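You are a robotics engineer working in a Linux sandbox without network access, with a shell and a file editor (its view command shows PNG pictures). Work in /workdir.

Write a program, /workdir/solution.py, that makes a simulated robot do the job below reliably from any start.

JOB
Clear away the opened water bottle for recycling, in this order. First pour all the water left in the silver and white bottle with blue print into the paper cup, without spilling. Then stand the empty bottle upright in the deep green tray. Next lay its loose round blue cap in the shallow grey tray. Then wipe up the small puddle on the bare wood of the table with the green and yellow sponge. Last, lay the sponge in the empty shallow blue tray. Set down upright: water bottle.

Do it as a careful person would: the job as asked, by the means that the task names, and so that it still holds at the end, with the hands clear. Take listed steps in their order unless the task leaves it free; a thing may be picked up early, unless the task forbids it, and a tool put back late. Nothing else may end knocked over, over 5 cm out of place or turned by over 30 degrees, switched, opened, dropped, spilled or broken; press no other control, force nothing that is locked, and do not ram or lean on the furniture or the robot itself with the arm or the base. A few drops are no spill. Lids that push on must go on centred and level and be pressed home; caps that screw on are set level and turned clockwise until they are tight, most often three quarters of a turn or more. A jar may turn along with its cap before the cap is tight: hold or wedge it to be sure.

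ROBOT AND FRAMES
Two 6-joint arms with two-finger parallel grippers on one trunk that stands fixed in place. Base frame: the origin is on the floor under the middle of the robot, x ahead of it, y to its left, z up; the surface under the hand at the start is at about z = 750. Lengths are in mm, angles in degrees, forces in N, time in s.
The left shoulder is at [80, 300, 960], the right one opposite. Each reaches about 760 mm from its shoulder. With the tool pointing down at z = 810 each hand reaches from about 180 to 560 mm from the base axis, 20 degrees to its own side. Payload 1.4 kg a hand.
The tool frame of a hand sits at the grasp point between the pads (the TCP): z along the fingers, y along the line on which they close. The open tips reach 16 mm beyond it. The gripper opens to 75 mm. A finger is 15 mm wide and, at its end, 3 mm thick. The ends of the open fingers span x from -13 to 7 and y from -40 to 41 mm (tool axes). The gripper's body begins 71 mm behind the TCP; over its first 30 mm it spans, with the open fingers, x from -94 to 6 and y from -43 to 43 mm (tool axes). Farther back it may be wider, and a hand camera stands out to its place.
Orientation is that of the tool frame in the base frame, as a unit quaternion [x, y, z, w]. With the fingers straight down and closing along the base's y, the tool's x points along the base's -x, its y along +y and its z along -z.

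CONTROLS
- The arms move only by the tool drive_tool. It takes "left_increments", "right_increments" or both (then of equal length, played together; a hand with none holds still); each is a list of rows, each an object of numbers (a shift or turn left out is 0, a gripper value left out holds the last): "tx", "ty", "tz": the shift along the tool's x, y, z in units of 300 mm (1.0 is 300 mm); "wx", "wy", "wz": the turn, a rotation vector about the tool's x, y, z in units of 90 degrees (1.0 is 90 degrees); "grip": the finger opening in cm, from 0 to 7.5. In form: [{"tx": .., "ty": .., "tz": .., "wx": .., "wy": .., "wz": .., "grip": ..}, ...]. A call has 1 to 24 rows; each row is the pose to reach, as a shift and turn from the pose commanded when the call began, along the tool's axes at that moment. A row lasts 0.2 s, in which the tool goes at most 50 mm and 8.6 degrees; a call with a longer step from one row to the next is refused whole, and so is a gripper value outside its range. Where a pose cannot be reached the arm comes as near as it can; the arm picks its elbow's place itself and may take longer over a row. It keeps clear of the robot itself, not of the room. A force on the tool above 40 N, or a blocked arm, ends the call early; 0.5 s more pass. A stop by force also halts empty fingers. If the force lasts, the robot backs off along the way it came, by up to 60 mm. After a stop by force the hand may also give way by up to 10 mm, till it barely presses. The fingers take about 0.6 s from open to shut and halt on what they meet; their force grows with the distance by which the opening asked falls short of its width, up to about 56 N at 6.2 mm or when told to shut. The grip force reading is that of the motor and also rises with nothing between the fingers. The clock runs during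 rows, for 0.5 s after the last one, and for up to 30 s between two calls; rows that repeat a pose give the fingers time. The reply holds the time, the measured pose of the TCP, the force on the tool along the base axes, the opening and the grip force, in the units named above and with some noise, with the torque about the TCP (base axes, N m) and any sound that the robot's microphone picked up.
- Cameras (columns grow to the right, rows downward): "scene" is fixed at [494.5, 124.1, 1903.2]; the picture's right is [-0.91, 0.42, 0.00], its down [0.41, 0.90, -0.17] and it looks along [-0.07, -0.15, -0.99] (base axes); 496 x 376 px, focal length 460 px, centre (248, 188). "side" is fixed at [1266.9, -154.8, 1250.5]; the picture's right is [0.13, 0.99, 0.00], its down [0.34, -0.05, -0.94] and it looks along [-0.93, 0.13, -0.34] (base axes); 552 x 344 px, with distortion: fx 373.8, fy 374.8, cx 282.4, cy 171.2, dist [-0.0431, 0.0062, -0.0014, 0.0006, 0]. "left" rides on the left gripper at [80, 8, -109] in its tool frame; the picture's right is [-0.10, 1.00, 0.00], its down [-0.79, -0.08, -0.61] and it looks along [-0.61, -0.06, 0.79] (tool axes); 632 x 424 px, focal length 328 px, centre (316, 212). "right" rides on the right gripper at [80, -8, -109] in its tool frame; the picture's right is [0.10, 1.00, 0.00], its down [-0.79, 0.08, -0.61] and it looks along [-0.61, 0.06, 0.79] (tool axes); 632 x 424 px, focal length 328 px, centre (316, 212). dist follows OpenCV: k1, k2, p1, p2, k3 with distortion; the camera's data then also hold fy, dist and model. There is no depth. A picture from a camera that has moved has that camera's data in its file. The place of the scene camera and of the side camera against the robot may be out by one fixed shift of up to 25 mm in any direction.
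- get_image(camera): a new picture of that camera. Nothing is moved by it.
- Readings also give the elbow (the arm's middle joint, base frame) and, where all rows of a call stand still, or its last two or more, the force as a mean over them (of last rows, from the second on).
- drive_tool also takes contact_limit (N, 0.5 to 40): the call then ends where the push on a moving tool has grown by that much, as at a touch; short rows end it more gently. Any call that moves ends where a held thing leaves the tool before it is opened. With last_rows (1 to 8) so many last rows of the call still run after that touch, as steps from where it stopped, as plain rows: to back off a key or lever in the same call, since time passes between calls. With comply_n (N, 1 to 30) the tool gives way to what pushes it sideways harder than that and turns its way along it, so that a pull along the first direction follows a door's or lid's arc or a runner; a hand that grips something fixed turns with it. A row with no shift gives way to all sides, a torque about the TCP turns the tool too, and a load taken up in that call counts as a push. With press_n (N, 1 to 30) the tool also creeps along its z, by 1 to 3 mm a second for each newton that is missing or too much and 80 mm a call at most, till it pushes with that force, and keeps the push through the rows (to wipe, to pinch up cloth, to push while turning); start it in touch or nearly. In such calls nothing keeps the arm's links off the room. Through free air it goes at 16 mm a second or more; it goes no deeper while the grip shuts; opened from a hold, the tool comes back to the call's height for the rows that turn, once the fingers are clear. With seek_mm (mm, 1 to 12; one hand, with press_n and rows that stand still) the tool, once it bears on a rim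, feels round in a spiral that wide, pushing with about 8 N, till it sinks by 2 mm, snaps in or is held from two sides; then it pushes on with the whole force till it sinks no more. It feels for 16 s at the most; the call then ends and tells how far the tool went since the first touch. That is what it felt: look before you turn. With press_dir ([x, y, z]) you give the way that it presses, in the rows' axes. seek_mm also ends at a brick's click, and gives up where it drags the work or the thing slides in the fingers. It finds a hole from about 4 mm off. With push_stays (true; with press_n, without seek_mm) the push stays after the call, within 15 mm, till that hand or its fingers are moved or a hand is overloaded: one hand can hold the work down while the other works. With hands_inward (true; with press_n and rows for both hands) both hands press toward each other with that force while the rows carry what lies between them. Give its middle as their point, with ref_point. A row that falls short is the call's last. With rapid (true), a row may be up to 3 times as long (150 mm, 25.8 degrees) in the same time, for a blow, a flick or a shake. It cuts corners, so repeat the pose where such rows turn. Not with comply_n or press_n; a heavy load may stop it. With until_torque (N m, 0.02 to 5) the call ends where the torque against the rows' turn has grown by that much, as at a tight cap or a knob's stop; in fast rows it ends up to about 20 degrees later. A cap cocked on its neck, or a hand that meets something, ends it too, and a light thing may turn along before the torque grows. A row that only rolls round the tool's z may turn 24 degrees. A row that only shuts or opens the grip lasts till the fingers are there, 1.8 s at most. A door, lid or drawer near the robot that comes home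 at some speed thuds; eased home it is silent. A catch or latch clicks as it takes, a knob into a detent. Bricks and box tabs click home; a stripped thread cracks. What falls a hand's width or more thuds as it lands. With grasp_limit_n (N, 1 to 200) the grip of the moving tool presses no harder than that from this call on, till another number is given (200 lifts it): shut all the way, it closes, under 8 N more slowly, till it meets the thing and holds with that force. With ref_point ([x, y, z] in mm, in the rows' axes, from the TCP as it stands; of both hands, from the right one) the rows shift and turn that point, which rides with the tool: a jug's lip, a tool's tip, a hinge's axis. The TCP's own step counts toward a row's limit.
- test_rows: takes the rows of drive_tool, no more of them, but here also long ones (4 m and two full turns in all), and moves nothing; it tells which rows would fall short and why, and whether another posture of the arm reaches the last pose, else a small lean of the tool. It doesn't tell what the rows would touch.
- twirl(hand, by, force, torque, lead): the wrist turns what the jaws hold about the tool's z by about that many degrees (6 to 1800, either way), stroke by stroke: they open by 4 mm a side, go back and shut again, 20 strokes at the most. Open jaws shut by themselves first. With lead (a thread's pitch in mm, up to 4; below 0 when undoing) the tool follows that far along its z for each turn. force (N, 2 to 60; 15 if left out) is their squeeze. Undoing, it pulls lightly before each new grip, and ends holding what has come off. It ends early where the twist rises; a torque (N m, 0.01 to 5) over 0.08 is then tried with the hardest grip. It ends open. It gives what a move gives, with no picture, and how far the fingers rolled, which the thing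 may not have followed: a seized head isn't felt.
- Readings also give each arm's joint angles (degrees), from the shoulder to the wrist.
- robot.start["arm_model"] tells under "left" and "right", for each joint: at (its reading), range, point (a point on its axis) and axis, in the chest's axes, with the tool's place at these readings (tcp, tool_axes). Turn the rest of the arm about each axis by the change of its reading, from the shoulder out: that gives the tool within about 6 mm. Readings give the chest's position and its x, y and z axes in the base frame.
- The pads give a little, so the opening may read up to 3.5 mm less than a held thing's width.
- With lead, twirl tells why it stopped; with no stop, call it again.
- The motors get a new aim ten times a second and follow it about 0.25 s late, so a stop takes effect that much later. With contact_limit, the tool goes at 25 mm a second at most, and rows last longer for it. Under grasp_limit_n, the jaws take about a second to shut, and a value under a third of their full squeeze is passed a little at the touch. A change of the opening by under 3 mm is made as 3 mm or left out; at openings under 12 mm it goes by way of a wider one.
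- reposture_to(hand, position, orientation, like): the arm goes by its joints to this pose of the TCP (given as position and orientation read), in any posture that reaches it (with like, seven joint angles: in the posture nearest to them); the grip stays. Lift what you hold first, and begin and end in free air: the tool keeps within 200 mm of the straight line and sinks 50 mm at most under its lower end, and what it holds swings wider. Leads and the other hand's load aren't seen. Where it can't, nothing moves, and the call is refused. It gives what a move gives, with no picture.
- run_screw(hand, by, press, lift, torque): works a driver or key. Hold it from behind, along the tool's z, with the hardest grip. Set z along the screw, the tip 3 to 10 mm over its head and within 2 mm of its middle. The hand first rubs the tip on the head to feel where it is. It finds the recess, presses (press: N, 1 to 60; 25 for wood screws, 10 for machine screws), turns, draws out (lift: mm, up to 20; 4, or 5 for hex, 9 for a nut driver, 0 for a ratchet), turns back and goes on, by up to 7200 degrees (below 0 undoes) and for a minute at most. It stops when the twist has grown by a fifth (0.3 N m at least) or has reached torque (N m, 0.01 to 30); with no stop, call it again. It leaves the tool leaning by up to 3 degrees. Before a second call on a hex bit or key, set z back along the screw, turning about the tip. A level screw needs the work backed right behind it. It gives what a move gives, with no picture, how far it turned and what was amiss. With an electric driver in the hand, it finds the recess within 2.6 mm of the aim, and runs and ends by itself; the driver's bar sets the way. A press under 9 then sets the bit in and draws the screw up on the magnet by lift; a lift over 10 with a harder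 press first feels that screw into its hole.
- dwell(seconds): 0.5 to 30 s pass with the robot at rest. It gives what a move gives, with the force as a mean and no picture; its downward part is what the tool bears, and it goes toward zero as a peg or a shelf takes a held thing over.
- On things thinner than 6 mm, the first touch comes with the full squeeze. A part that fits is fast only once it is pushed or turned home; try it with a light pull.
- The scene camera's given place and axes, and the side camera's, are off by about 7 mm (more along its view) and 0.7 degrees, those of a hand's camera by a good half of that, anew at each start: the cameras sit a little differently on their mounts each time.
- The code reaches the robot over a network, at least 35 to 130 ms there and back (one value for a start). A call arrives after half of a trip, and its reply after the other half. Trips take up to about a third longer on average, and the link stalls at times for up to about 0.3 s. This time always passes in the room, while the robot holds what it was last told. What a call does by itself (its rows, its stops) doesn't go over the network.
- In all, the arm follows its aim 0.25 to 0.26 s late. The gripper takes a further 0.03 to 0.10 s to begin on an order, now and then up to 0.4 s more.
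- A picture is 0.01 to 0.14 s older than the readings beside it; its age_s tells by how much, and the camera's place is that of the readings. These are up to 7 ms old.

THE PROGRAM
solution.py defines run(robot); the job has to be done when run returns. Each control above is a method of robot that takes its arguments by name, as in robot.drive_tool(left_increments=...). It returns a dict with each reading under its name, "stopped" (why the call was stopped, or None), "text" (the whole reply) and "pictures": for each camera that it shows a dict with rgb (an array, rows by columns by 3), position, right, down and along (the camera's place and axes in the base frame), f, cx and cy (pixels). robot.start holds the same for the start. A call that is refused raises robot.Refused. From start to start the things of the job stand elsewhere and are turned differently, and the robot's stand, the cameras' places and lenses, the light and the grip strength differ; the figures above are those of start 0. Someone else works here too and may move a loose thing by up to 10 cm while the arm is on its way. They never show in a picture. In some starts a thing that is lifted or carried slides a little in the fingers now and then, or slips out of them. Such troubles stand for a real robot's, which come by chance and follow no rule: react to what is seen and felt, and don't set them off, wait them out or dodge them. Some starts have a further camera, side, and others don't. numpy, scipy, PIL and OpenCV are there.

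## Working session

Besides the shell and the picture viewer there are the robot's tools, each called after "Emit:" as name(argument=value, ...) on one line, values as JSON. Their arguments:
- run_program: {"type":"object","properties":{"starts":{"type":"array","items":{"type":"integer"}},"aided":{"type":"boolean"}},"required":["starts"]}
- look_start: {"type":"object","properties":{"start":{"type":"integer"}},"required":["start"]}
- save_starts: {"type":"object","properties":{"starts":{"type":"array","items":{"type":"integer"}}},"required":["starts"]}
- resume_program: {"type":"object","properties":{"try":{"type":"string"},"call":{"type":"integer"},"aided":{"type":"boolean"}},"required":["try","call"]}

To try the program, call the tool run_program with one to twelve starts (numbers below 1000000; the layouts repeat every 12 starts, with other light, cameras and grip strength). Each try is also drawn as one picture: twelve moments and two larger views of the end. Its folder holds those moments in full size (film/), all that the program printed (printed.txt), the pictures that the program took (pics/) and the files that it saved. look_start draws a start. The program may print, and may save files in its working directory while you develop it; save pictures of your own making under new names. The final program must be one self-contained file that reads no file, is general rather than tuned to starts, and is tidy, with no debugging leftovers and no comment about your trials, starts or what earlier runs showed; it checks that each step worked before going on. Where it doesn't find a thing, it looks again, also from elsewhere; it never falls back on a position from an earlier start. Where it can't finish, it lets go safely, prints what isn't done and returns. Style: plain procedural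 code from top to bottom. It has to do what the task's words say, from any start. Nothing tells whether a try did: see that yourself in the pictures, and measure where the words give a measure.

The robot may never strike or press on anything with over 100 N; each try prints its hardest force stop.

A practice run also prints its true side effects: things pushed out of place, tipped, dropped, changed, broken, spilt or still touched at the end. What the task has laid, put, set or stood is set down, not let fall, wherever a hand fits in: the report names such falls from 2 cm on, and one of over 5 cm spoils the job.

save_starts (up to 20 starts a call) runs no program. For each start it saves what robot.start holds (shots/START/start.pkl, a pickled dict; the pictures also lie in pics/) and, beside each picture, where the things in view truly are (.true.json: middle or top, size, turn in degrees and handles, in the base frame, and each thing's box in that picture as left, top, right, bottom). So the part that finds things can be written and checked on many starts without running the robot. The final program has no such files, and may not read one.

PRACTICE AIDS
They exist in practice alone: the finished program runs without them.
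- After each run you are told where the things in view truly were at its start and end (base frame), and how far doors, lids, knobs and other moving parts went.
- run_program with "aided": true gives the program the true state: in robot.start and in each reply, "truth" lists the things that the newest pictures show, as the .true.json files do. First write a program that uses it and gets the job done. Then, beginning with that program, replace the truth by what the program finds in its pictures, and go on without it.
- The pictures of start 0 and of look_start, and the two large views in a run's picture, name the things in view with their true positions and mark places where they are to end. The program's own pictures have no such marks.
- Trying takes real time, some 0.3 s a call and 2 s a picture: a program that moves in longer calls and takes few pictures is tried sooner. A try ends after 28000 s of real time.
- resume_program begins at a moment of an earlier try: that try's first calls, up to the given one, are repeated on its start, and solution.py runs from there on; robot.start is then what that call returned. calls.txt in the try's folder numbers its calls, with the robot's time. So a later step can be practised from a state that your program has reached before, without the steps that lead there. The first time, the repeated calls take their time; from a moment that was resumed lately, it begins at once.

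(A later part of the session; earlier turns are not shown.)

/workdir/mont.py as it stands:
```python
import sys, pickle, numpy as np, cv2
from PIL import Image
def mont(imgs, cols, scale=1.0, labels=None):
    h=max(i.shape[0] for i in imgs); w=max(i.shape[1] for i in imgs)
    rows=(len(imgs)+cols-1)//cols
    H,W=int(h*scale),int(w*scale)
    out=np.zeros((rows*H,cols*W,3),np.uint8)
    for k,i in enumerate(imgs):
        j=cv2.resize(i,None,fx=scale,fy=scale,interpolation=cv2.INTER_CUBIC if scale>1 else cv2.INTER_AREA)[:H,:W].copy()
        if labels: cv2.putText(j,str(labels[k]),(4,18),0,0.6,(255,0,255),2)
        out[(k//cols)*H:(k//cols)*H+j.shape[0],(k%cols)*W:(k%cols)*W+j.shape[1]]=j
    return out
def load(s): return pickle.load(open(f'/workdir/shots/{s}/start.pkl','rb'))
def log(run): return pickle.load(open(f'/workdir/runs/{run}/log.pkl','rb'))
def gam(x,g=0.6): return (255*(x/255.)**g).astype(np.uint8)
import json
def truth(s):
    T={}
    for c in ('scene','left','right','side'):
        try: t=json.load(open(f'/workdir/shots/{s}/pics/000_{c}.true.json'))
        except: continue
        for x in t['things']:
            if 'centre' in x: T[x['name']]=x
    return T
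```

```bash
cd /workdir && cat dev/p3_steps.py; cat dev/wrap.py; cat dev/rl.py
```

```text
# ---------------------------------------------------------------- finding

def outward(hand, place, back, height, pitch, aside=0.0):
    """A pose short of a place on the table, facing it from the hand's shoulder."""
    yaw = bearing(hand, place)
    return carry(frame_at((*place[:2], yaw)), np.array([-back, aside, height])), facing(yaw, pitch)


def survey(hand):
    """Poses from which a hand's camera sees its part of the table."""
    return [chain((shoulder(hand), spin(UP * yaw * SIDE[hand])), (np.array([reach, 0, 70]), facing(0, pitch)))
            for yaw, reach, pitch in ((0, 230, 85), (-42, 330, 78), (25, 280, 82))]


def search(seen, what):
    """Look from above, then with the hands out of the way, then with each free hand."""
    if seen('scene'):
        return
    for hand in SIDE:
        park(hand)
    if seen('scene'):
        return
    for hand in SIDE:
        for spot_to_look_from in survey(hand) if S['held'][hand] != 'bottle' else []:
            travel(hand, spot_to_look_from)
            if seen(hand):
                return
        park(hand)
    raise RuntimeError(f'the {what} is nowhere to be seen')


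def locate(name):
    search(lambda camera: name in look(camera, name, everywhere=True), name)


def view_from_above(hand, place, height=0.0):
    """Bring the hand's camera over a place, with a load beside the line of sight."""
    asides = (70, -70) if S['held'][hand] == 'sponge' else (0, 50, -50)
    poses = [(outward(hand, place, back + height / 4.5, 140 + 0.64 * height + rise, pitch, aside), abs(aside) / 5 + cost)
             for aside in asides for back, rise, pitch, cost in ((65, 0, 73, 0), (120, 10, 62, 8), (30, 50, 85, 12))]
    travel(hand, choose(hand, [(goal, cost, [goal]) for goal, cost in poses], (), 'look'))


def find(hand, name):
    """Go and see a thing with the hand's camera, looking for it anew if it has gone."""
    look('scene')
    for _ in range(4):
        if name not in S['places']:
            locate(name)
        place = S['places'][name]
        view_from_above(hand, place, CUTS[name][-1][0])
        if name not in look(hand, name):
            locate(name)
        elif apart(place, S['places'][name]) < 25:
            return
    raise RuntimeError(f'the {hand} camera does not show the {name}')


def stays(name, *cameras):
    """Whether one of the cameras shows a thing; raises if it has been moved."""
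    place = S['places'][name]
    seen = any(name in look(camera, name) for camera in cameras)
    if apart(place, S['places'][name]) > 20:
        raise RuntimeError(f'the {name} has been moved')
    return seen


def aim(name, local):
    return chain(frame_at(S['places'][name]), local)


def home_in(hand, name, local, within):
    """Move, look and correct, till the tool has a pose that is given in a thing's own frame."""
    for _ in range(4):
        slide(hand, aim(name, local))
        if not stays(name, hand, hand):
            raise RuntimeError(f'the {name} is no longer in sight')
        if near(pose(hand), aim(name, local), within):
            return


def lies_in(name, tray, margin=0.0):
    foot = carry(frame_at(S['places'][name]), shell(CUTS[name][:1]))
    origin, axes = frame_at(S['places'][tray])
    x, y, _ = ((foot - origin) @ axes).T
    return rim_distance(x, y, *CUTS[tray][0][1:]).max() < margin - WALL


# ---------------------------------------------------------------- picking and placing

def yaws_for(hand, name, place):
    """Ways to face a thing, as turns in the frame of its place, each with its cost."""
    ahead = bearing(hand, place) - place[2]
    turns = (0, 180) if name == 'sponge' else ahead + np.arange(-70, 71, 10)
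    return [(yaw, abs((yaw - ahead + 180) % 360 - 180) / 10) for yaw in turns]


def pinch(name, yaw, pitch):
    """The tool's pose, in a thing's own frame, for taking it."""
    height, depth, _ = GRASP[name]
    return backed((UP * height, facing(yaw, pitch)), depth)


def close_on(hand, name, yaw):
    """Shut the fingers on a thing, check what they hold and note how it sits in them."""
    width = 2 * CUTS[name][1][2]
    if name == 'sponge':
        grip(hand, SPONGE_SQUEEZE)
    else:
        grip(hand, 0, 200 if name == 'bottle' else 20)
        if not width - 7 < opening(hand) < width + 3:
            grip(hand, OPEN)
            raise RuntimeError(f'the fingers did not close on the {name}')
    (origin, own), (position, axes) = frame_at(S['places'][name], yaw), pose(hand)
    centred = position - axes[:, 1] * (axes[:, 1] @ (position - origin - UP * GRASP[name][0]))
    S['hold'][hand] = (centred - origin) @ own, own.T @ axes
    S['held'][hand], S['grip width'][hand] = name, opening(hand)


def fetch(hand, name):
    """Pick a thing up from the table, unless the hand has it already."""
    if S['held'][hand] == name:
        return
    find(hand, name)
    stages = (85, 40, 0) if name == 'bottle' else (50,)
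    options = [((yaw, pitch), cost + 5 * k,
                [aim(name, backed(pinch(name, yaw, pitch), back)) for back in (0, 40, 85)])
               for k, pitch in enumerate(GRASP[name][2]) for yaw, cost in yaws_for(hand, name, S['places'][name])]
    yaw, pitch = choose(hand, options, (name, 'table'), 'take the ' + name, OPEN)
    local = pinch(name, yaw, pitch)
    travel(hand, aim(name, backed(local, stages[0] + 10)))
    if not stays(name, hand, hand):
        raise RuntimeError(f'the {name} is no longer in sight')
    for back in stages:
        home_in(hand, name, backed(local, back), 2.5)
    if stages[-1]:
        home_in(hand, name, backed(local, 22), 1.5)
        settle(hand, aim(name, local))
    close_on(hand, name, yaw)
    slide(hand, raised(pose(hand), 60), 8)


def seat(hand, tray, clearing):
    """The tool's pose, in a tray's own frame, that sets the load down in its middle."""
    name, place = S['held'][hand], S['places'][tray]
    poses = [(chain((UP * TRAY_FLOOR, spin(UP * yaw)), S['hold'][hand]), yaw, cost)
             for yaw, cost in yaws_for(hand, name, place)]
    return choose(hand, [(yaw, cost, [aim(tray, way) for way in (local, raised(local, 60), backed(local, clearing))])
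                         for local, yaw, cost in poses], (tray, 'table'), 'reach the ' + tray, OPEN)


def seated(hand, yaw):
    return chain((UP * TRAY_FLOOR, spin(UP * yaw)), S['hold'][hand])


def set_down(hand, goal):
    """Lower the load till it bears, open the fingers and draw them back."""
    name = S['held'][hand]
    settle(hand, raised(goal, 10))
    slide(hand, raised(goal, -8 if name == 'bottle' else -4), 3, contact_limit=7)
    let_go(hand, 58 if name == 'cap' else OPEN)
    slide(hand, backed(pose(hand), 80 if name == 'bottle' else 55), 8)
    grip(hand, OPEN)


def check_in(hand, name, tray, margin=0.0):
    if name not in look(hand, name, tray) and not {name, tray} <= set(look('scene', name, tray)):
        find(hand, name)
    if not lies_in(name, tray, margin):
        raise RuntimeError(f'the {name} is not in the {tray}')


def lay_in(name, tray, margin=0.0):
    """Lay a low thing in its tray with the right hand."""
    fetch('right', name)
    find('right', tray)
    yaw = seat('right', tray, 55)
    travel('right', aim(tray, backed(seated('right', yaw), 60)))
    stays(tray, 'right')
    home_in('right', tray, backed(seated('right', yaw), 45), 2)
    set_down('right', aim(tray, seated('right', yaw)))
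    check_in('right', name, tray, margin)


# ---------------------------------------------------------------- the steps

def tipped(cup, heading, twist, tilt):
    """The left tool's pose with the bottle tilted towards a heading and its lip at the cup."""
    short = np.interp(tilt, (0, 45, 70, 100, 135), (90, 35, 18, 18, 8))
    over = np.interp(tilt, (0, 45, 70, 90, 110), (130, 90, 52, 36, 27))
    origin, level = frame_at((*cup[:2], heading), 0, CUTS['cup'][-1][0])
    axes = level @ spin([0, tilt, 0])
    foot = origin + level @ [-short, 0, over] - axes @ [16, 0, CUTS['bottle'][-1][0]]
    return chain((foot, axes @ spin(UP * twist)), S['hold']['left'])


def pour():
    """Empty the bottle into the cup, with the right hand's camera watching the cup."""
    fetch('left', 'bottle')
    look('scene')
    if 'cup' not in S['places']:
        locate('cup')
    cup = S['places']['cup']
    ahead = bearing('left', cup)
    heading, twist = choose('left', [((ahead - turn, twist), (abs(turn - 75) + abs(twist - 45)) / 10,
                                      [tipped(cup, ahead - turn, twist, tilt) for tilt in (0, 45, 70, 90, 115, 138)])
                                     for turn in range(30, 121, 15) for twist in range(15, 91, 15)], ('cup',), 'pour')
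    posts = [(carry(frame_at((*cup[:2], yaw)), np.array([-250, 0, 235])), facing(yaw, 62)) for yaw in (65, 80, 50, 95)]
    travel('right', choose('right', [(post, k, [post]) for k, post in enumerate(posts)], (), 'watch the cup'))
    travel('left', tipped(cup, heading, twist, 0))
    passed = []
    try:
        for tilt in (0, 22, 45, 55, 65, 75, 85, 95, 105, 115, 127, 138):
            passed.append(tilt)
            drive('left', line(pose('left'), tipped(cup, heading, twist, tilt), 10, 1.1 if 45 < tilt < 120 else 2.5))
            if tilt < 60 and not stays('cup', 'right', 'scene'):
                raise RuntimeError('the cup is not in sight')
        S['readings'] = S['robot'].dwell(seconds=4)
    finally:
        for tilt in passed[-3::-2] + [0] if S['held']['left'] else []:
            slide('left', tipped(cup, heading, twist, tilt))


def stand_bottle():
    """Stand the bottle in the green tray."""
    fetch('left', 'bottle')
    park('right')
    locate('green tray')
    yaw = seat('left', 'green tray', 80)
    travel('left', aim('green tray', raised(seated('left', yaw), 60)))
    stays('green tray', 'scene')
    set_down('left', aim('green tray', seated('left', yaw)))
    check_in('left', 'bottle', 'green tray')


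def lay_cap():
    park('left')
    lay_in('cap', 'grey tray')


def wipe_lanes(wet, yaw):
    """Strokes (from, to) of the sponge's middle over wet points, and the share they pass well over."""
    frame = frame_at((*wet.mean(axis=0), yaw))
    local = (wet - frame[0][:2]) @ frame[1][:2, :2]
    low, high = local.min(axis=0), local.max(axis=0)
    steps = np.arange(min(low[0], -30), max(high[0], 30) + 1, 6)
    lanes, wiped = [], np.zeros(len(wet), bool)
    for y in np.linspace(low[1], high[1], int((high[1] - low[1]) / 18) + 2):
        path = [chain(frame, chain((np.array([x, y, 0]), np.eye(3)), S['hold']['right'])) for x in steps]
        free = (free_room('right', path, ('table',)) > 12) & [joint_room('right', [goal]) > 6 for goal in path]
        run = max(np.split(np.arange(len(steps)), np.flatnonzero(np.diff(free)) + 1), key=lambda k: free[k].sum())
        if free[run].sum() > 2:
            lanes.append([path[run[0]], path[run[-1]]][::-1 if len(lanes) % 2 else 1])
            wiped |= ((abs(local[:, 1] - y) < 22) & (local[:, 0] > steps[run[0]] - 35)
                      & (local[:, 0] < steps[run[-1]] + 35))
    return lanes, wiped.mean()


def wipe_over(wet):
    """Rub the sponge to and fro over wet points, facing the way that reaches most of them."""
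    ahead = bearing('right', wet.mean(axis=0))
    plans = [(wipe_lanes(wet, ahead + turn), abs(turn)) for turn in range(-60, 61, 15)]
    (lanes, _), _ = max(plans, key=lambda plan: plan[0][1] + 0.01 * len(plan[0][0]) - plan[1] / 1000)
    if not lanes:
        raise RuntimeError('no room to wipe')
    stops = [goal for lane in lanes for goal in lane]
    travel('right', raised(stops[0], 40))
    settle('right', raised(stops[0], 10), 3)
    slide('right', raised(stops[0], -6), 3, contact_limit=5)
    for position, axes in stops[1:]:
        for _ in range(2):
            here = pose('right')[0]
            if apart(here, position) > 6:
                slide('right', (np.r_[position[:2], here[2]], axes), 9, press_n=4, press_dir=(-UP @ axes).tolist())
    slide('right', raised(pose('right'), 50))


def see_water(centre):
    """Points on the rim of the water that the right hand's camera shows round a centre."""
    view_from_above('right', centre)
    view = make_view(snap('right'))
    study(view)
    return wet_points(view, centre)[0]


def wipe():
    """Wipe till the puddle is gone."""
    if S['puddle'] is None:
        search(note_puddle, 'puddle')
    fetch('right', 'sponge')
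    centre = S['puddle'].mean(axis=0)
    look('scene')
    wet = S['puddle']
    see_water(centre)
    for _ in range(3):
        wipe_over(wet)
        wet = see_water(centre)
        if len(wet) == 0:
            return


def lay_sponge():
    lay_in('sponge', 'blue tray', 1.5)


def note_puddle(camera):
    view = make_view(snap(camera))
    study(view)
    S['puddle'] = spot_puddle(view)
    return S['puddle'] is not None


def prepare():
    """Learn how the cameras sit on the hands, and where everything lies."""
    S['readings'] = S['robot'].dwell(seconds=0.5)
    shots = {hand: [snap(hand)] for hand in SIDE}
    for hand in SIDE:
        slide(hand, raised(pose(hand), 110), 24)
        travel(hand, survey(hand)[0])
        shots[hand].append(snap(hand))
        park(hand)
        find_mount(hand, [snap(hand)] + shots[hand])
    look('scene', *CUTS)
    for hand in SIDE:
        study(make_view(shots[hand][1]))
    note_puddle('scene')
    for name in CUTS:
        if name not in S['places']:
            locate(name)


def withdraw(hand):
    """Lift a low hand clear of the things round it."""
    if pose(hand)[0][2] < TABLE + 140:
        slide(hand, raised(pose(hand), 50) if S['held'][hand] else backed(pose(hand), 55))


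def attempt(step, tries=5):
    for _ in range(tries):
        try:
            step()
            return True
        except (RuntimeError, S['robot'].Refused) as trouble:
            print(f'{step.__name__}: {trouble}')
            for hand in SIDE:
                withdraw(hand)
    return False


def run(robot):
    S.update({'robot': robot, 'readings': robot.start, 'chest': np.array(robot.start['chest position']),
              'places': {}, 'puddle': None, 'wood': {}, 'mount': {}, 'hold': {}, 'grip width': {},
              'held': dict.fromkeys(SIDE), 'doubt': {'scene': 0.01, 'left': 2.5, 'right': 2.5},
              'shift': {hand: np.zeros(3) for hand in SIDE}, 'tilt': {hand: np.zeros(3) for hand in SIDE}})
    for step in (prepare, pour, stand_bottle, lay_cap, wipe, lay_sponge):
        if not attempt(step):
            print('Not done:', step.__name__)
            return
    park('right')
    look('scene')

# ---- development logging
import pickle as _pk, time as _tm, traceback as _tb
_TN={'bottle':'water can','cup':'paper cup','cap':'water can cap','sponge':'sponge','green tray':'green dice tray','grey tray':'grey plate tray','blue tray':'blue card tray'}
_LOG=[]; _T={}; _N=[0]
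np.set_printoptions(linewidth=220,suppress=True,precision=1)
def _who():
    return '/'.join(f.name for f in _tb.extract_stack() if f.name in _SHOW)
_SHOW='prepare pour stand_bottle lay_cap wipe lay_sponge fetch find search home_in set_down check_in wipe_over see_water settle travel withdraw park stays check_load'.split()
class _Robot:
    def __init__(s,r): s.r=r; s.start=r.start; s.Refused=r.Refused
    def __getattr__(s,k):
        def f(**a):
            _N[0]+=1; r=getattr(s.r,k)(**a)
            if r.get('truth'): _T.update({t['name']:t for t in r['truth'] if 'centre' in t})
            if k=='drive_tool':
                h='left' if 'left_increments' in a else 'right'
                x=[l for l in r['text'].split('\n') if any(w in l for w in ('sound','hear','slid','slip'))]
                if r['stopped'] or x: print('   !',_N[0],h,(r['stopped'] or '')[:150],*x)
            return r
        return f
_snap,_study,_drive,_grip,_run,_mv=snap,study,drive,grip,run,make_view
def snap(camera):
    s=_snap(camera); pic=dict(s[1]); pic['rgb']=cv2.imencode('.png',pic['rgb'])[1]
    _LOG.append({'n':_N[0],'who':_who(),'camera':camera,'pic':pic,'readings':{k:v for k,v in S['readings'].items() if k not in('pictures','text','truth')},'truth':dict(_T),
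      'S':_pk.loads(_pk.dumps({k:v for k,v in S.items() if k not in('robot','readings','dbg puddle')}))})
    return s
def study(view,wanted=(),everywhere=False):
    old=dict(S['places']); c=view['camera']; sh=S['shift'].get(c,0)*1
    f=_study(view,wanted,everywhere)
    mv=[f'{n}{(S["places"][n]-old[n])}' for n in old if n in S['places'] and apart(old[n],S['places'][n])>8]
    print('  look',len(_LOG)-1,_who(),c,'+'.join(wanted) if len(wanted)<4 else 'all','->',','.join(n[:5] for n in f),'MISS' if set(wanted)-set(f) else '',*(('d',S['shift'][c]-sh,'tilt',S['tilt'][c]) if c!='scene' else ()),*mv)
    return f
def drive(hand,path,**o):
    try: _drive(hand,path,**o)
    finally:
        p,R=pose(hand); r=S['readings']; print(' go',_N[0],_who(),hand,len(path),'t',r['time_s'],'at',p,'err',p-path[-1][0],round(np.linalg.norm(turn_between(R,path[-1][1])),1),'F',r[hand+'_wrist_force'],'w',opening(hand))
def grip(hand,width,force=200):
    _grip(hand,width,force); print(' grip',_N[0],hand,width,'->',opening(hand),S['readings'][hand+'_finger_force'])
def run(robot):
    try: _run(_Robot(robot))
    except Exception: _tb.print_exc(); print(_tb.format_exc())
    finally:
        try: snap('scene')
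        except Exception: pass
        _pk.dump(_LOG,open('log.pkl','wb'))
"""replay of logged looks"""
import pickle,sys,glob,gt
from mont import mont,gam,Image
exec(''.join(open(f'/workdir/dev/{f}.py').read() for f in ('p1_geometry','p2_vision','p3_steps')))
np.set_printoptions(linewidth=220,suppress=True,precision=1)
TN={'bottle':'water can','cup':'paper cup','cap':'water can cap','sponge':'sponge','green tray':'green dice tray','grey tray':'grey plate tray','blue tray':'blue card tray'}
def tplace(T,n):
    t=T[TN[n]]; return np.array([*t['centre'][:2],0 if not symmetry(n) else gt.syaw(t) if n=='sponge' else t['yaw']+90 if n=='blue tray' else t['yaw']])
def load(start):
    L=pickle.load(open(sorted(glob.glob(f'/workdir/runs/{start}/log.pkl' if '_' in str(start) else f'/workdir/runs/*_start{start}/log.pkl'))[-1],'rb'))
    return L
def shot(l):
    S.clear(); S.update(pickle.loads(pickle.dumps(l['S']))); S['readings']=l['readings']; pic=dict(l['pic']); pic['rgb']=cv2.imdecode(pic['rgb'],1)
    S['doubt']={k:(v if np.ndim(v) else np.array([7*v,v*(.5 if v==1 else 1)])) for k,v in S['doubt'].items()}
    return l['camera'],pic,l['readings']
def dots(im,px,k=1,col=(255,0,255)):
    for u in (px+.5)*k-.5: cv2.circle(im,(int(u[0]*16),int(u[1]*16)),10,col,-1,cv2.LINE_AA,4)
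def overlay(view,rgb,names,k=1):
    im=cv2.resize(rgb,None,fx=k,fy=k,interpolation=cv2.INTER_CUBIC) if k!=1 else rgb.copy()
    for n in names:
        F=frame_of(n,S['places'][n]) if 'frame_of' in globals() else frame_at(S['places'][n]); rows,sh=outline(view,n,F)
        if len(rows): dots(im,project(view,carry(F,rows[:,:3])),k)
    return im
def save(ims,cols,k=1,lab=None): Image.fromarray(mont(ims,cols,k,lab)).save('/workdir/pics/t.png')
if __name__=='__main__':
    ims=[];lab=[]
    for a in sys.argv[3:]:
        s,ii=a.split(':'); L=load(s)
        for i in ii.split(','): l=L[int(i)]; ims.append(gam(shot(l)[1]['rgb'],.85)); lab.append(f'{s}:{i} '+l['who'][-28:])
    save(ims,int(sys.argv[1]),float(sys.argv[2]),lab)
```

```bash
cd /workdir && ls runs/006_start24 && cut -c1-190 runs/006_start24/printed.txt | sed -n 1,400p
```

```text
calls.txt
film
film.png
log.pkl
pics
printed.txt
solution.py
 go 4 prepare left 5 t 2.9 at [392.6 297.4 996.7] err [-0.5 -0.2 -3. ] 0.4 F [-3.0, 0.6, -1.2] w 74.9
 go 5 prepare/travel left 4 t 4.3 at [ 290.9  298.6 1031.3] err [ 0.9 -1.5  1.2] 0.4 F [3.9, -0.6, 3.0] w 74.9
 go 7 prepare/park/travel left 11 t 7.2 at [ 167.6  491.1 1021.2] err [-2.4  0.5  1.1] 0.7 F [1.0, -0.1, -1.5] w 74.9
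 go 9 prepare right 5 t 9.3 at [ 398.2 -298.3  991.4] err [ 0.1 -0.8 -2.9] 0.4 F [-6.6, 0.7, -5.0] w 74.9
 go 10 prepare/travel right 4 t 10.8 at [ 291.2 -298.2 1032.4] err [1.2 1.7 2.3] 0.4 F [3.5, -0.9, 3.7] w 74.9
 go 12 prepare/park/travel right 11 t 13.7 at [ 168.4 -490.6 1021.9] err [-1.6 -0.2  1.8] 0.2 F [1.9, -1.4, 1.9] w 74.9
  look 6 prepare scene all -> cup,cap,spong,green,grey ,blue ,bottl 
  look 6 prepare left  -> cup,green,cap  d [-16.6 -16.3  10.6] tilt [-0.5 -2.7 -0.7]
  look 6 prepare right  -> spong,blue ,cap,cup,grey ,bottl  d [-16.1 -21.4  -1.4] tilt [-1.3  0.3 -2.1]
  look 7 prepare scene  -> bottl,cup,green,cap,spong,grey ,blue  
  look 8 pour/fetch/find scene  -> bottl,cup,green,cap,spong,grey ,blue  
 go 17 pour/fetch/find/travel left 16 t 24.1 at [ 467.4  161.9 1010.8] err [-3.   1.9  5.6] 0.8 F [-7.4, 3.2, -4.7] w 74.9
  look 9 pour/fetch/find left bottle -> bottl,cup,cap,grey   d [ 0.7 -0.5 -6.7] tilt [-0.6 -2.7 -0.6]
 go 19 pour/fetch/travel left 13 t 27.9 at [499.9 165.2 894.3] err [ 4.4 -2.6  2.7] 0.5 F [0.9, -1.3, 2.3] w 74.9
  look 10 pour/fetch/stays left bottle -> bottl  d [-2.3 -1.3  1. ] tilt [-0.2 -2.9 -0.7]
 go 21 pour/fetch/home_in left 1 t 28.9 at [498.7 165.1 879.6] err [-5.8  1.  -7.7] 1.2 F [-3.6, -0.2, 1.3] w 74.9
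  look 11 pour/fetch/home_in/stays left bottle -> bottl  d [-0.   0.   0.8] tilt [-0.1 -2.9 -0.7]
 go 23 pour/fetch/home_in left 1 t 29.9 at [503.9 164.2 886.5] err [-0.7  0.2 -0.8] 0.2 F [-0.6, 0.7, 0.3] w 74.9
  look 12 pour/fetch/home_in/stays left bottle -> bottl  d [-0.4  0.4 -0.2] tilt [-0.  -2.8 -0.7]
 go 25 pour/fetch/home_in left 4 t 31.5 at [540.6 146.6 871.5] err [0.4 2.3 4. ] 0.5 F [-4.7, 2.0, 1.5] w 74.9
  look 13 pour/fetch/home_in/stays left bottle -> bottl  d [-0.1  1.1 -0.2] tilt [ 0.1 -2.9 -0.7]
 go 27 pour/fetch/home_in left 1 t 32.5 at [542.1 142.7 868.1] err [ 1.8 -1.   0.6] 0.3 F [-3.3, 1.9, 1.5] w 74.9
  look 14 pour/fetch/home_in/stays left bottle -> bottl  d [-1.1  0.6 -1.4] tilt [ 0.1 -3.3 -0.7]
 go 29 pour/fetch/home_in left 4 t 34.1 at [574.6 124.3 853.3] err [ 2.3 -1.8  3.3] 0.6 F [-2.9, 2.0, 3.4] w 74.9
  look 15 pour/fetch/home_in/stays left bottle -> bottl  d [ 0.7 -0.1  1.1] tilt [ 0.1 -3.4 -0.7]
 go 31 pour/fetch/home_in left 1 t 35.2 at [575.1 124.5 853.2] err [ 3.1 -1.8  3.2] 0.7 F [1.5, 0.4, -0.1] w 74.9
  look 16 pour/fetch/home_in/stays left bottle -> bottl  d [0.7 0.  0.3] tilt [-0.2 -3.2 -0.7]
 go 33 pour/fetch/home_in left 1 t 36.2 at [571.9 127.5 848.2] err [ 0.3  1.3 -1.8] 0.6 F [0.4, -0.7, 0.8] w 74.9
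  look 17 pour/fetch/home_in/stays left bottle -> bottl  d [-1.1 -0.   0.3] tilt [-0.1 -3.2 -0.7]
 grip 35 left 0 -> 61.7 55.9
 go 36 pour/fetch left 8 t 40.3 at [560.2 129.5 882.1] err [-10.3   2.3 -26.3] 3.6 F [-0.2, -0.2, -4.1] w 61.7
  look 18 pour scene  -> cup,cap,spong,grey ,blue  
 go 38 pour/travel right 23 t 45.7 at [ 359.6 -203.4  982.2] err [-1.  -3.4 -2.8] 1.1 F [0.1, -0.9, 0.9] w 74.9
 go 40 pour/travel left 26 t 52.2 at [501.7 130.7 922.5] err [ 1.4  1.9 12. ] 2.0 F [-3.3, 0.9, -0.3] w 61.7
 go 41 pour left 2 t 53.1 at [501.6 128.5 910.4] err [ 1.3 -0.2 -0. ] 0.4 F [-1.5, 0.9, -0.5] w 61.7
  look 19 pour/stays right cup -> cap,cup  d [ 1.3 -1.5 -2. ] tilt [-1.5  0.9 -2.3]
 go 43 pour left 9 t 55.8 at [501.8 128.9 896.9] err [ 0.7 -2.1 -6.6] 1.8 F [4.7, 0.0, -2.0] w 61.7
  look 20 pour/stays right cup -> cap,cup  d [ 1.5  0.5 -1.5] tilt [-1.2  1.2 -2.3]
 go 45 pour left 10 t 58.6 at [497.3 125.8 905.3] err [-2.2 -0.6 -1.5] 0.6 F [-3.3, 0.6, -3.7] w 61.7
  look 21 pour/stays right cup -> cap,cup  d [ 1.4  0.4 -0.7] tilt [-1.   1.4 -2.4]
 go 47 pour left 10 t 61.4 at [497.5 126.  908.7] err [-2.  -0.4  4.2] 0.4 F [-3.7, 2.0, -2.1] w 61.7
  look 22 pour/stays right cup -> cap,cup  d [1.1 0.6 0.4] tilt [-1.1  1.6 -2.4]
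 go 49 pour left 10 t 64.4 at [499.8 124.3 905.9] err [1.1 0.2 2.8] 0.6 F [-3.4, 3.0, -2.0] w 61.7
 go 50 pour left 10 t 67.0 at [498.6 122.6 905.8] err [ 0.3 -0.2 -0.2] 0.9 F [-3.4, 3.1, -1.0] w 61.7
 go 51 pour left 10 t 69.6 at [499.3 122.3 913.4] err [1.3 0.1 0.9] 0.2 F [-2.9, 2.7, -2.2] w 61.7
 go 52 pour left 10 t 72.2 at [498.6 119.6 920.7] err [1.6 0.2 0.2] 0.2 F [-2.7, 2.9, -1.0] w 61.7
 go 53 pour left 10 t 74.7 at [496.  112.4 932. ] err [ 1.2 -0.4  2.6] 0.9 F [-3.5, 5.5, 0.2] w 61.4
 go 54 pour left 9 t 77.1 at [491.9 103.1 940.9] err [0.5 0.4 1.4] 0.3 F [-3.1, 4.0, 0.3] w 61.4
 go 55 pour left 5 t 78.7 at [486.7  88.8 952.4] err [0.3 0.6 0.2] 0.2 F [-2.0, 5.7, 0.5] w 61.4
 go 56 pour left 5 t 80.5 at [482.7  71.6 962.7] err [ 1.3 -2.   1.2] 0.8 F [1.7, -6.5, -0.2] w 61.4
 go 58 pour left 6 t 86.9 at [489.5 101.8 933.6] err [-1.9 -1.  -5.9] 0.8 F [4.9, -8.2, -2.3] w 61.4
 go 59 pour left 6 t 88.7 at [495.9 118.9 918.7] err [-1.1 -0.4 -1.8] 0.3 F [-2.5, 2.7, -1.4] w 61.4
 go 60 pour left 6 t 90.5 at [499.1 122.6 906.7] err [ 0.8 -0.2  0.8] 0.7 F [-0.4, -2.4, -3.0] w 61.4
 go 61 pour left 6 t 92.3 at [498.3 126.7 905.1] err [-1.1  0.4  0.6] 0.2 F [4.6, -1.9, -1.1] w 61.4
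 go 62 pour left 9 t 94.7 at [501.1 131.7 911.3] err [0.1 0.7 7.8] 0.9 F [-0.5, -0.1, 0.7] w 61.4
 go 63 pour left 6 t 96.4 at [500.  128.1 909.6] err [-0.3 -0.6 -0.8] 0.2 F [-4.2, 0.0, 2.0] w 61.4
 go 64 stand_bottle/park/travel right 22 t 101.5 at [ 175.8 -491.5 1019.5] err [ 5.8 -1.1 -0.6] 1.1 F [3.9, -2.3, 2.8] w 74.9
  look 23 stand_bottle/search scene green tray -> cup,cap,spong,grey ,blue  MISS
 go 67 stand_bottle/search/park/travel left 46 t 112.8 at [ 275.   669.  1045.7] err [  1.   -1.8 -12.8] 1.9 F [2.7, 2.8, 1.3] w 61.4
  look 24 stand_bottle/search scene green tray -> cup,green,cap,spong,grey ,blue  
 go 70 stand_bottle/travel left 34 t 121.0 at [526.3 280.8 913.2] err [ 5.5 10.7  2.8] 1.6 F [0.4, 1.3, 2.2] w 61.4
  look 25 stand_bottle/stays scene green tray -> cup,green,cap,spong,grey ,blue  
 go 72 stand_bottle/set_down/settle left 5 t 122.8 at [521.9 269.8 860.1] err [ 1.2 -0.7 -0.3] 0.4 F [-3.9, 1.2, 2.3] w 61.4
 go 73 stand_bottle/set_down left 6 t 124.6 at [523.8 270.5 849.6] err [3.2 0.  7.1] 1.5 F [-0.1, -0.4, 3.1] w 61.4
 grip 74 left 75.0 -> 74.9 0.0
 go 75 stand_bottle/set_down left 11 t 128.6 at [451.3 273.9 875.8] err [ 0.1 -1.1 -7.3] 0.7 F [2.8, -1.2, -2.0] w 74.9
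 grip 76 left 75.0 -> 74.9 0.1
  look 26 stand_bottle/check_in left bottle+green tray -> bottl MISS d [ 0.6  0.1 -2.1] tilt [-0.3 -3.2 -0.7]
 go 78 lay_cap/park/travel left 23 t 135.1 at [ 169.3  491.9 1024.9] err [-0.7  1.3  4.8] 0.3 F [1.3, -0.9, 2.7] w 74.9
  look 27 lay_cap/fetch/find scene  -> bottl,cup,green,cap,spong,grey ,blue  
 go 80 lay_cap/fetch/find/travel right 16 t 139.2 at [ 339.7 -153.5  904. ] err [ 0.7 -1.8  3.8] 0.9 F [-2.6, -1.9, 0.9] w 74.9
  look 28 lay_cap/fetch/find right cap -> cap,grey   d [-2.4  1.5  3.6] tilt [-1.7  0.9 -2.5]
 go 82 lay_cap/fetch/travel right 4 t 140.9 at [ 367.  -137.4  819.8] err [2.  1.2 2.1] 0.2 F [0.2, -1.5, 2.3] w 74.9
  look 29 lay_cap/fetch/stays right cap -> cap  d [ 0.   1.2 -1.1] tilt [-1.5  0.9 -2.5]
 go 84 lay_cap/fetch/home_in right 1 t 141.8 at [ 368.4 -135.9  809. ] err [-1.6  0.7 -0.4] 0.3 F [-1.2, 0.1, 3.5] w 74.9
  look 30 lay_cap/fetch/home_in/stays right cap -> cap  d [-0.3  0.3  0.2] tilt [-1.3  0.8 -2.5]
 go 86 lay_cap/fetch/home_in right 1 t 142.8 at [ 367.9 -136.5  807.1] err [-2.1  0.3 -2.3] 0.2 F [-1.9, -0.6, 2.5] w 74.9
  look 31 lay_cap/fetch/home_in/stays right cap -> cap  d [ 0.2 -0.1 -0. ] tilt [-1.2  0.9 -2.5]
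 go 88 lay_cap/fetch/home_in right 1 t 143.8 at [ 368.5 -136.8  807.6] err [-1.5 -0.1 -1.8] 0.3 F [-3.0, -0.2, -1.7] w 74.9
  look 32 lay_cap/fetch/home_in/stays right cap -> cap  d [ 0.  -0.1 -0.3] tilt [-1.2  0.8 -2.5]
 go 90 lay_cap/fetch/home_in right 3 t 145.1 at [ 381.8 -131.2  786.3] err [-2.  -1.9  0.1] 0.3 F [-5.6, -1.8, 2.0] w 74.9
  look 33 lay_cap/fetch/home_in/stays right cap -> cap  d [ 0.5 -0.2  0.4] tilt [-1.   0.7 -2.5]
 go 92 lay_cap/fetch/home_in right 1 t 146.1 at [ 385.2 -129.   786.8] err [1.6 0.2 0.6] 0.3 F [-3.2, -1.0, 1.5] w 74.9
  look 34 lay_cap/fetch/home_in/stays right cap -> cap  d [-0.  -0.3 -0.4] tilt [-1.   0.7 -2.5]
 go 94 lay_cap/fetch/settle right 2 t 147.3 at [ 394.2 -123.5  768.1] err [-0.2 -0.2  0.1] 0.2 F [-3.5, -2.4, 2.6] w 74.9
 grip 95 right 0 -> 38.6 16.1
 go 96 lay_cap/fetch right 8 t 152.9 at [ 394.1 -124.2  820.9] err [-2.4 -1.2 -7.6] 0.8 F [1.6, 0.9, -3.1] w 38.6
  look 35 lay_cap/find scene  -> bottl,cup,green,grey ,blue  
 go 98 lay_cap/find/travel right 12 t 156.1 at [ 521.2 -320.7  906.6] err [1.6 2.6 8.9] 1.2 F [-5.8, 0.8, -1.6] w 38.6
  look 36 lay_cap/find right grey tray -> grey   d [-0.1  1.8  3. ] tilt [-0.9  0.8 -2.5]
 go 100 lay_cap/travel right 5 t 158.0 at [ 549.3 -323.7  812.9] err [-1.2  1.8 -7.2] 1.0 F [8.8, -0.3, -2.3] w 38.6
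  look 37 lay_cap/stays right grey tray -> grey   d [ 2.3  1.6 -2.5] tilt [-0.4  1.6 -2.4]
 go 102 lay_cap/home_in right 1 t 159.0 at [ 556.4 -328.   811.8] err [-1.4 -0.9  4.1] 0.4 F [-6.8, 0.3, 0.8] w 38.6
  look 38 lay_cap/home_in/stays right grey tray -> grey   d [ 1.  -0.   1.5] tilt [-0.4  1.9 -2.4]
 go 104 lay_cap/home_in right 1 t 160.0 at [ 558.3 -327.5  812.3] err [ 1.  -0.4  4.7] 0.2 F [-3.6, 0.8, 1.0] w 38.6
  look 39 lay_cap/home_in/stays right grey tray -> grey   d [ 0.1 -0.   0.3] tilt [-0.5  2.  -2.4]
 go 106 lay_cap/home_in right 1 t 161.0 at [ 560.9 -328.   811. ] err [ 3.6 -0.8  3.4] 0.8 F [0.7, 0.4, 1.0] w 38.6
  look 40 lay_cap/home_in/stays right grey tray -> grey   d [ 0.2 -0.1 -0.1] tilt [-0.3  2.  -2.4]
 go 108 lay_cap/home_in right 1 t 162.0 at [ 557.7 -327.5  807. ] err [ 0.5 -0.5 -0.7] 0.3 F [0.7, 0.2, 1.8] w 38.6
  look 41 lay_cap/home_in/stays right grey tray -> grey   d [-0.  -0.1 -0.3] tilt [-0.4  2.  -2.4]
 go 110 lay_cap/set_down/settle right 4 t 163.7 at [ 578.3 -327.9  776.8] err [-4.2  0.3 -3.7] 0.5 F [-9.4, 0.6, 1.9] w 38.6
 go 111 lay_cap/set_down/settle right 1 t 164.5 at [ 584.  -328.   782.3] err [1.5 0.2 1.9] 0.2 F [-5.3, 1.3, 0.4] w 38.6
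 go 112 lay_cap/set_down/settle right 1 t 165.3 at [ 584.  -328.5  781.9] err [ 1.5 -0.3  1.4] 0.3 F [1.6, -0.3, 1.0] w 38.6
 go 113 lay_cap/set_down/settle right 1 t 166.1 at [ 583.2 -328.5  780.9] err [ 0.7 -0.4  0.4] 0.2 F [-7.1, 0.2, 1.7] w 38.6
 go 114 lay_cap/set_down right 5 t 167.7 at [ 585.3 -327.5  770.8] err [2.8 0.7 4.4] 0.3 F [-0.7, 0.4, 3.4] w 38.6
 grip 115 right 58 -> 57.8 0.0
 go 116 lay_cap/set_down right 7 t 170.9 at [ 552.2 -327.   800.6] err [ -1.3  -0.7 -14.5] 1.1 F [5.0, 0.2, -0.5] w 57.8
 grip 117 right 75.0 -> 74.6 0.1
  look 42 lay_cap/check_in right cap+grey tray -> grey  MISS d [ 4.4 -0.4 -1. ] tilt [-0.6  1.2 -2.5]
  look 43 lay_cap/check_in scene cap+grey tray -> bottl,cup,green,spong,grey  MISS
  look 44 lay_cap/check_in/find scene  -> bottl,cup,green,spong 
 go 121 lay_cap/check_in/find/travel right 4 t 175.0 at [ 518.3 -322.8  899.1] err [-1.6  1.2 -1.1] 0.6 F [-0.7, -0.3, -0.8] w 74.6
  look 45 lay_cap/check_in/find right cap -> grey  MISS d [-5.1 -1.3  2.6] tilt [-0.9  1.  -2.5]
  look 46 lay_cap/check_in/find/search scene cap -> bottl,cup,green,spong,cap,grey ,blue   cap[-8.7  0.1  0. ]
 go 124 lay_cap/check_in/find/travel right 1 t 176.4 at [ 513.1 -324.4  903. ] err [ 1.8 -0.5  2.8] 0.3 F [6.8, 0.6, -0.2] w 74.6
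  look 47 lay_cap/check_in/find right cap -> cap,grey   d [-0.4 -0.2 -1. ] tilt [-1.1  1.5 -2.5]
  look 48 wipe/fetch/find scene  -> bottl,cup,green,spong,cap,grey ,blue  
 go 127 wipe/fetch/find/travel right 7 t 178.9 at [ 308.9 -271.1  911.5] err [ 1.2 -1.3  1.4] 0.6 F [0.8, -2.0, -0.3] w 74.6
  look 49 wipe/fetch/find right sponge -> spong,blue   d [-0.3  2.2 -0.9] tilt [-1.5  1.2 -2.5]
 go 129 wipe/fetch/travel right 5 t 180.8 at [ 342.8 -250.8  830.6] err [1.8 1.7 4.4] 0.8 F [2.1, -0.7, 2.7] w 74.6
  look 50 wipe/fetch/stays right sponge -> spong  d [ 1.   0.7 -1.1] tilt [-1.3  0.9 -2.5]
 go 131 wipe/fetch/home_in right 2 t 182.0 at [ 344.3 -251.6  817.1] err [-1.7  2.4 -0.8] 0.1 F [0.4, 0.8, 3.2] w 74.6
  look 51 wipe/fetch/home_in/stays right sponge -> spong  d [-0.5  0.6  0. ] tilt [-1.2  0.6 -2.4]
 go 133 wipe/fetch/home_in right 1 t 183.0 at [ 344.6 -254.8  815.8] err [-1.7 -0.6 -2.1] 0.3 F [-4.0, -1.2, 1.1] w 74.6
  look 52 wipe/fetch/home_in/stays right sponge -> spong  d [-0.2  0.2  0. ] tilt [-1.3  0.6 -2.4]
 go 135 wipe/fetch/home_in right 1 t 184.0 at [ 346.  -255.3  817.4] err [-0.3 -1.  -0.5] 0.4 F [-1.7, -0.8, 0.9] w 74.6
  look 53 wipe/fetch/home_in/stays right sponge -> spong  d [0.  0.1 0. ] tilt [-1.4  0.7 -2.4]
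 go 137 wipe/fetch/home_in right 3 t 185.4 at [ 358.8 -259.   794. ] err [-2.7 -1.  -0.7] 0.7 F [-3.1, -0.4, 1.4] w 74.6
  look 54 wipe/fetch/home_in/stays right sponge -> spong  d [ 0.4 -0.1  0.1] tilt [-1.3  0.7 -2.4]
 go 139 wipe/fetch/home_in right 1 t 187.0 at [ 363.1 -257.9  795.6] err [1.7 0.1 0.9] 0.1 F [1.1, 1.0, 0.3] w 74.6
  look 55 wipe/fetch/home_in/stays right sponge -> spong  d [-0.3 -0.3 -0.1] tilt [-1.1  0.6 -2.4]
 go 141 wipe/fetch/settle right 2 t 188.8 at [ 373.9 -259.7  775.4] err [ 0.4  0.9 -1. ] 0.2 F [-3.6, 1.2, 1.3] w 74.6
 grip 142 right 44.0 -> 44.6 5.6
 go 143 wipe/fetch right 8 t 192.2 at [ 373.7 -259.9  831.2] err [-2.8 -0.8 -5.1] 1.0 F [1.7, 0.2, -3.8] w 44.6
  look 56 wipe scene  -> bottl,cup,green,cap,grey  
 go 145 wipe/see_water/travel right 7 t 194.3 at [ 457.7 -145.2  898.3] err [ 1.6 -3.2  8.3] 1.6 F [-8.0, -4.2, -1.8] w 44.6
  look 57 wipe/see_water right  -> cup,cap,grey   d [-3.  -7.4  1. ] tilt [-0.9  0.5 -2.7]
 go 147 wipe/wipe_over/travel right 6 t 196.9 at [ 508.1 -220.3  816.5] err [1.4 5.  0.2] 0.6 F [-1.2, -0.2, 1.4] w 44.6
 go 148 wipe/wipe_over/settle right 3 t 198.1 at [ 506.6 -225.6  789. ] err [-0.1 -0.2  2.7] 0.2 F [-0.1, 1.2, 1.5] w 44.6
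   ! 149 right stopped in row 6 (right hand): the force on the tool changed by as much as was asked; the commanded pose now lies on the row's line, as far along as t
 go 149 wipe/wipe_over right 7 t 199.9 at [ 507.6 -225.5  779.9] err [ 0.9 -0.2  9.6] 0.1 F [-0.6, 0.5, -0.8] w 44.6
 go 150 wipe/wipe_over right 8 t 202.1 at [ 570.8 -212.3  774.8] err [-0.4 -1.  -5.1] 0.5 F [-11.4, -2.8, 5.4] w 44.9
 go 151 wipe/wipe_over right 2 t 203.1 at [ 572.1 -204.7  774.6] err [ 4.3 -9.5 -0.2] 1.2 F [-9.1, -3.4, 5.0] w 44.9
 go 152 wipe/wipe_over right 2 t 204.1 at [ 573.  -198.4  775.2] err [ 5.2 -3.2  0.6] 1.5 F [-8.0, -3.8, 5.5] w 44.9
 go 153 wipe/wipe_over right 8 t 206.3 at [ 538.5 -195.6  774.2] err [35.3 13.6 -1. ] 8.3 F [5.5, 0.8, 2.7] w 44.9
 go 154 wipe/wipe_over right 5 t 207.9 at [ 517.7 -199.   771.2] err [14.5 10.2 -3. ] 3.8 F [4.5, 1.6, 3.6] w 44.9
 go 155 wipe/wipe_over right 3 t 209.1 at [ 505.6 -197.   770.7] err [ 5.9 -3.9 -0.5] 1.3 F [7.9, -0.5, 3.8] w 44.9
 go 156 wipe/wipe_over right 1 t 209.8 at [ 500.  -195.1  770.2] err [ 0.2 -1.9 -0.6] 0.6 F [6.0, -1.1, 5.1] w 44.9
 go 157 wipe/wipe_over right 8 t 212.0 at [ 512.1 -190.6  767.7] err [-52.1 -11.4  -2.4] 11.8 F [-10.0, -3.9, 16.5] w 45.2
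 go 158 wipe/wipe_over right 6 t 213.8 at [ 547.1 -182.2  767.6] err [-17.1  -3.   -0.1] 4.6 F [-11.9, -2.8, 11.2] w 44.9
 go 159 wipe/wipe_over right 3 t 215.0 at [ 571.8 -164.5  770.8] err [11.  -1.4  3.2] 2.3 F [-5.9, -3.6, 8.8] w 44.9
 go 160 wipe/wipe_over right 2 t 216.0 at [ 571.7 -162.8  771.4] err [11.   0.3  0.6] 2.4 F [1.5, -2.1, 4.7] w 44.9
 go 161 wipe/wipe_over right 9 t 218.4 at [ 530.7 -160.4  771.3] err [34.5 16.7 -0.1] 8.7 F [7.9, 2.4, 2.3] w 44.9
 go 162 wipe/wipe_over right 5 t 220.0 at [ 509.9 -166.6  768.3] err [13.6 10.6 -3. ] 3.7 F [5.4, 1.8, 6.4] w 44.9
 go 163 wipe/wipe_over right 2 t 221.1 at [ 495.  -164.7  767.6] err [ 2.3 -3.7 -0.6] 0.6 F [4.7, -1.4, 7.1] w 44.9
 go 164 wipe/wipe_over right 8 t 223.3 at [ 503.5 -161.4  765.9] err [-53.7 -14.4  -1.7] 12.6 F [-8.8, -4.4, 16.6] w 44.9
 go 165 wipe/wipe_over right 7 t 225.3 at [ 516.6 -158.7  766.6] err [-40.6 -11.7   0.7] 10.5 F [-14.4, -6.0, 17.0] w 44.9
 go 166 wipe/wipe_over right 5 t 226.8 at [ 539.8 -150.2  785.3] err [ 23.2   8.6 -31.3] 6.7 F [5.6, 1.8, -2.8] w 44.6
 go 167 wipe/see_water/travel right 6 t 228.8 at [ 454.8 -143.4  891.3] err [-1.3 -1.4  1.3] 0.9 F [-5.3, -2.7, -2.8] w 44.6
  look 58 wipe/see_water right  -> cup,cap,grey   d [-2.7  0.8  0.1] tilt [-1.2  0.  -2.7]
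  look 59 lay_sponge/find scene  -> bottl,cup,green,cap,grey  
 go 170 lay_sponge/find/travel right 8 t 231.6 at [ 360.  -290.6  899.9] err [2.  2.8 3.5] 0.8 F [4.7, 1.2, 0.2] w 44.6
  look 60 lay_sponge/find right blue tray -> blue   d [1.3 3.8 1.9] tilt [-1.   0.4 -2.7]
 go 172 lay_sponge/travel right 6 t 233.7 at [ 370.5 -376.8  828.6] err [-1.1 -0.4  0.9] 0.3 F [3.9, -1.9, -0.9] w 44.6
  look 61 lay_sponge/stays right blue tray -> blue   d [ 0.6  3.  -1.7] tilt [-0.9  0.9 -2.6]
 go 174 lay_sponge/home_in right 2 t 234.9 at [ 374.5 -378.6  814.4] err [-5.3  0.4 -0.9] 0.4 F [-3.5, 2.3, -0.1] w 44.6
  look 62 lay_sponge/home_in/stays right blue tray -> blue   d [ 0.3 -0.   0.9] tilt [-1.   1.  -2.6]
 go 176 lay_sponge/home_in right 1 t 235.9 at [ 381.  -379.9  816.5] err [ 1.4 -0.8  1.1] 0.4 F [-3.0, 1.8, 0.8] w 44.6
  look 63 lay_sponge/home_in/stays right blue tray -> blue   d [ 0.9  0.1 -0.7] tilt [-1.   1.2 -2.6]
 go 178 lay_sponge/home_in right 1 t 236.8 at [ 383.5 -380.   816.9] err [ 4.3 -0.9  1.5] 0.7 F [-0.1, 0.5, 1.0] w 44.6
  look 64 lay_sponge/home_in/stays right blue tray -> blue   d [ 0.6  0.2 -0. ] tilt [-1.   1.3 -2.6]
 go 180 lay_sponge/home_in right 1 t 237.8 at [ 379.2 -378.2  813.8] err [ 0.4  1.  -1.5] 0.4 F [-0.9, 0.4, -1.5] w 44.6
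  look 65 lay_sponge/home_in/stays right blue tray -> blue   d [ 0.1 -0.3  0.1] tilt [-1.   1.4 -2.6]
 go 182 lay_sponge/set_down/settle right 3 t 239.2 at [ 399.9 -381.3  790.2] err [-4.3 -1.6  1.9] 0.4 F [-3.6, -0.2, 1.9] w 44.6
 go 183 lay_sponge/set_down/settle right 1 t 240.0 at [ 403.2 -379.1  787.5] err [-1.   0.6 -0.8] 0.5 F [-3.8, 0.8, 1.5] w 44.6
 go 184 lay_sponge/set_down right 5 t 241.6 at [ 411.3 -380.5  778.8] err [ 7.1 -0.8  4.4] 1.2 F [-2.2, 0.4, 4.1] w 44.9
 grip 185 right 75.0 -> 74.9 0.0
 go 186 lay_sponge/set_down right 7 t 244.7 at [ 380.8 -378.9  817.5] err [ 1.4  0.6 -5.1] 0.5 F [3.4, 0.0, -1.9] w 74.9
 grip 187 right 75.0 -> 74.9 0.1
  look 66 lay_sponge/check_in right sponge+blue tray -> blue  MISS d [-3.8  0.3 -0.3] tilt [-1.1  1.7 -2.6]
  look 67 lay_sponge/check_in scene sponge+blue tray -> bottl,cup,green,cap,grey ,spong MISS sponge[ 6.2  7.3 -0.4]
  look 68 lay_sponge/check_in/find scene  -> bottl,cup,green,cap,grey  
 go 191 lay_sponge/check_in/find/travel right 4 t 248.7 at [ 345.6 -357.6  906.6] err [-4.4  1.4 -3.5] 1.1 F [-2.0, -1.0, -2.9] w 74.9
  look 69 lay_sponge/check_in/find right sponge -> spong,grey   d [ 2.5 -2.3 -7. ] tilt [-0.5 -0.  -2.8]
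lay_sponge: the sponge is not in the blue tray
  look 70 lay_sponge/fetch/find scene  -> bottl,cup,green,cap,spong,grey  
 go 194 lay_sponge/fetch/find/travel right 1 t 250.3 at [ 350.1 -358.7  909.7] err [ 0.1  0.1 -0.4] 0.5 F [0.3, -0.5, -1.8] w 74.9
  look 71 lay_sponge/fetch/find right sponge -> spong,grey   d [-2.2 -0.  -2.4] tilt [-0.4 -0.6 -2.9]
lay_sponge: no room or reach to take the sponge
  look 72 lay_sponge/fetch/find scene  -> bottl,cup,green,cap,spong,grey  
 go 197 lay_sponge/fetch/find/travel right 1 t 251.9 at [ 351.3 -359.4  913.2] err [ 1.3 -0.5  3.1] 0.8 F [-2.8, 0.0, -0.7] w 74.9
  look 73 lay_sponge/fetch/find right sponge -> spong,blue ,grey   d [-3.1 -0.5 -1.9] tilt [-0.6 -1.1 -3. ]
lay_sponge: no room or reach to take the sponge
  look 74 lay_sponge/fetch/find scene  -> bottl,cup,green,cap,spong,grey  
 go 200 lay_sponge/fetch/find/travel right 1 t 253.7 at [ 349.2 -359.4  911.6] err [-0.8 -0.6  1.5] 0.1 F [-4.2, 0.7, -1.9] w 74.9
  look 75 lay_sponge/fetch/find right sponge -> spong,grey   d [ 0.9  1.4 -1.1] tilt [-0.9 -1.4 -3.1]
lay_sponge: no room or reach to take the sponge
  look 76 lay_sponge/fetch/find scene  -> bottl,cup,green,cap,spong,grey  
 go 203 lay_sponge/fetch/find/travel right 1 t 255.2 at [ 350.8 -359.3  910.6] err [ 0.8 -0.4  0.5] 0.4 F [-2.9, -0.3, -0.6] w 74.9
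  look 77 lay_sponge/fetch/find right sponge -> spong,grey   d [-0.5  1.5  1. ] tilt [-1.  -1.4 -3.1]
lay_sponge: no room or reach to take the sponge
Not done: lay_sponge
```

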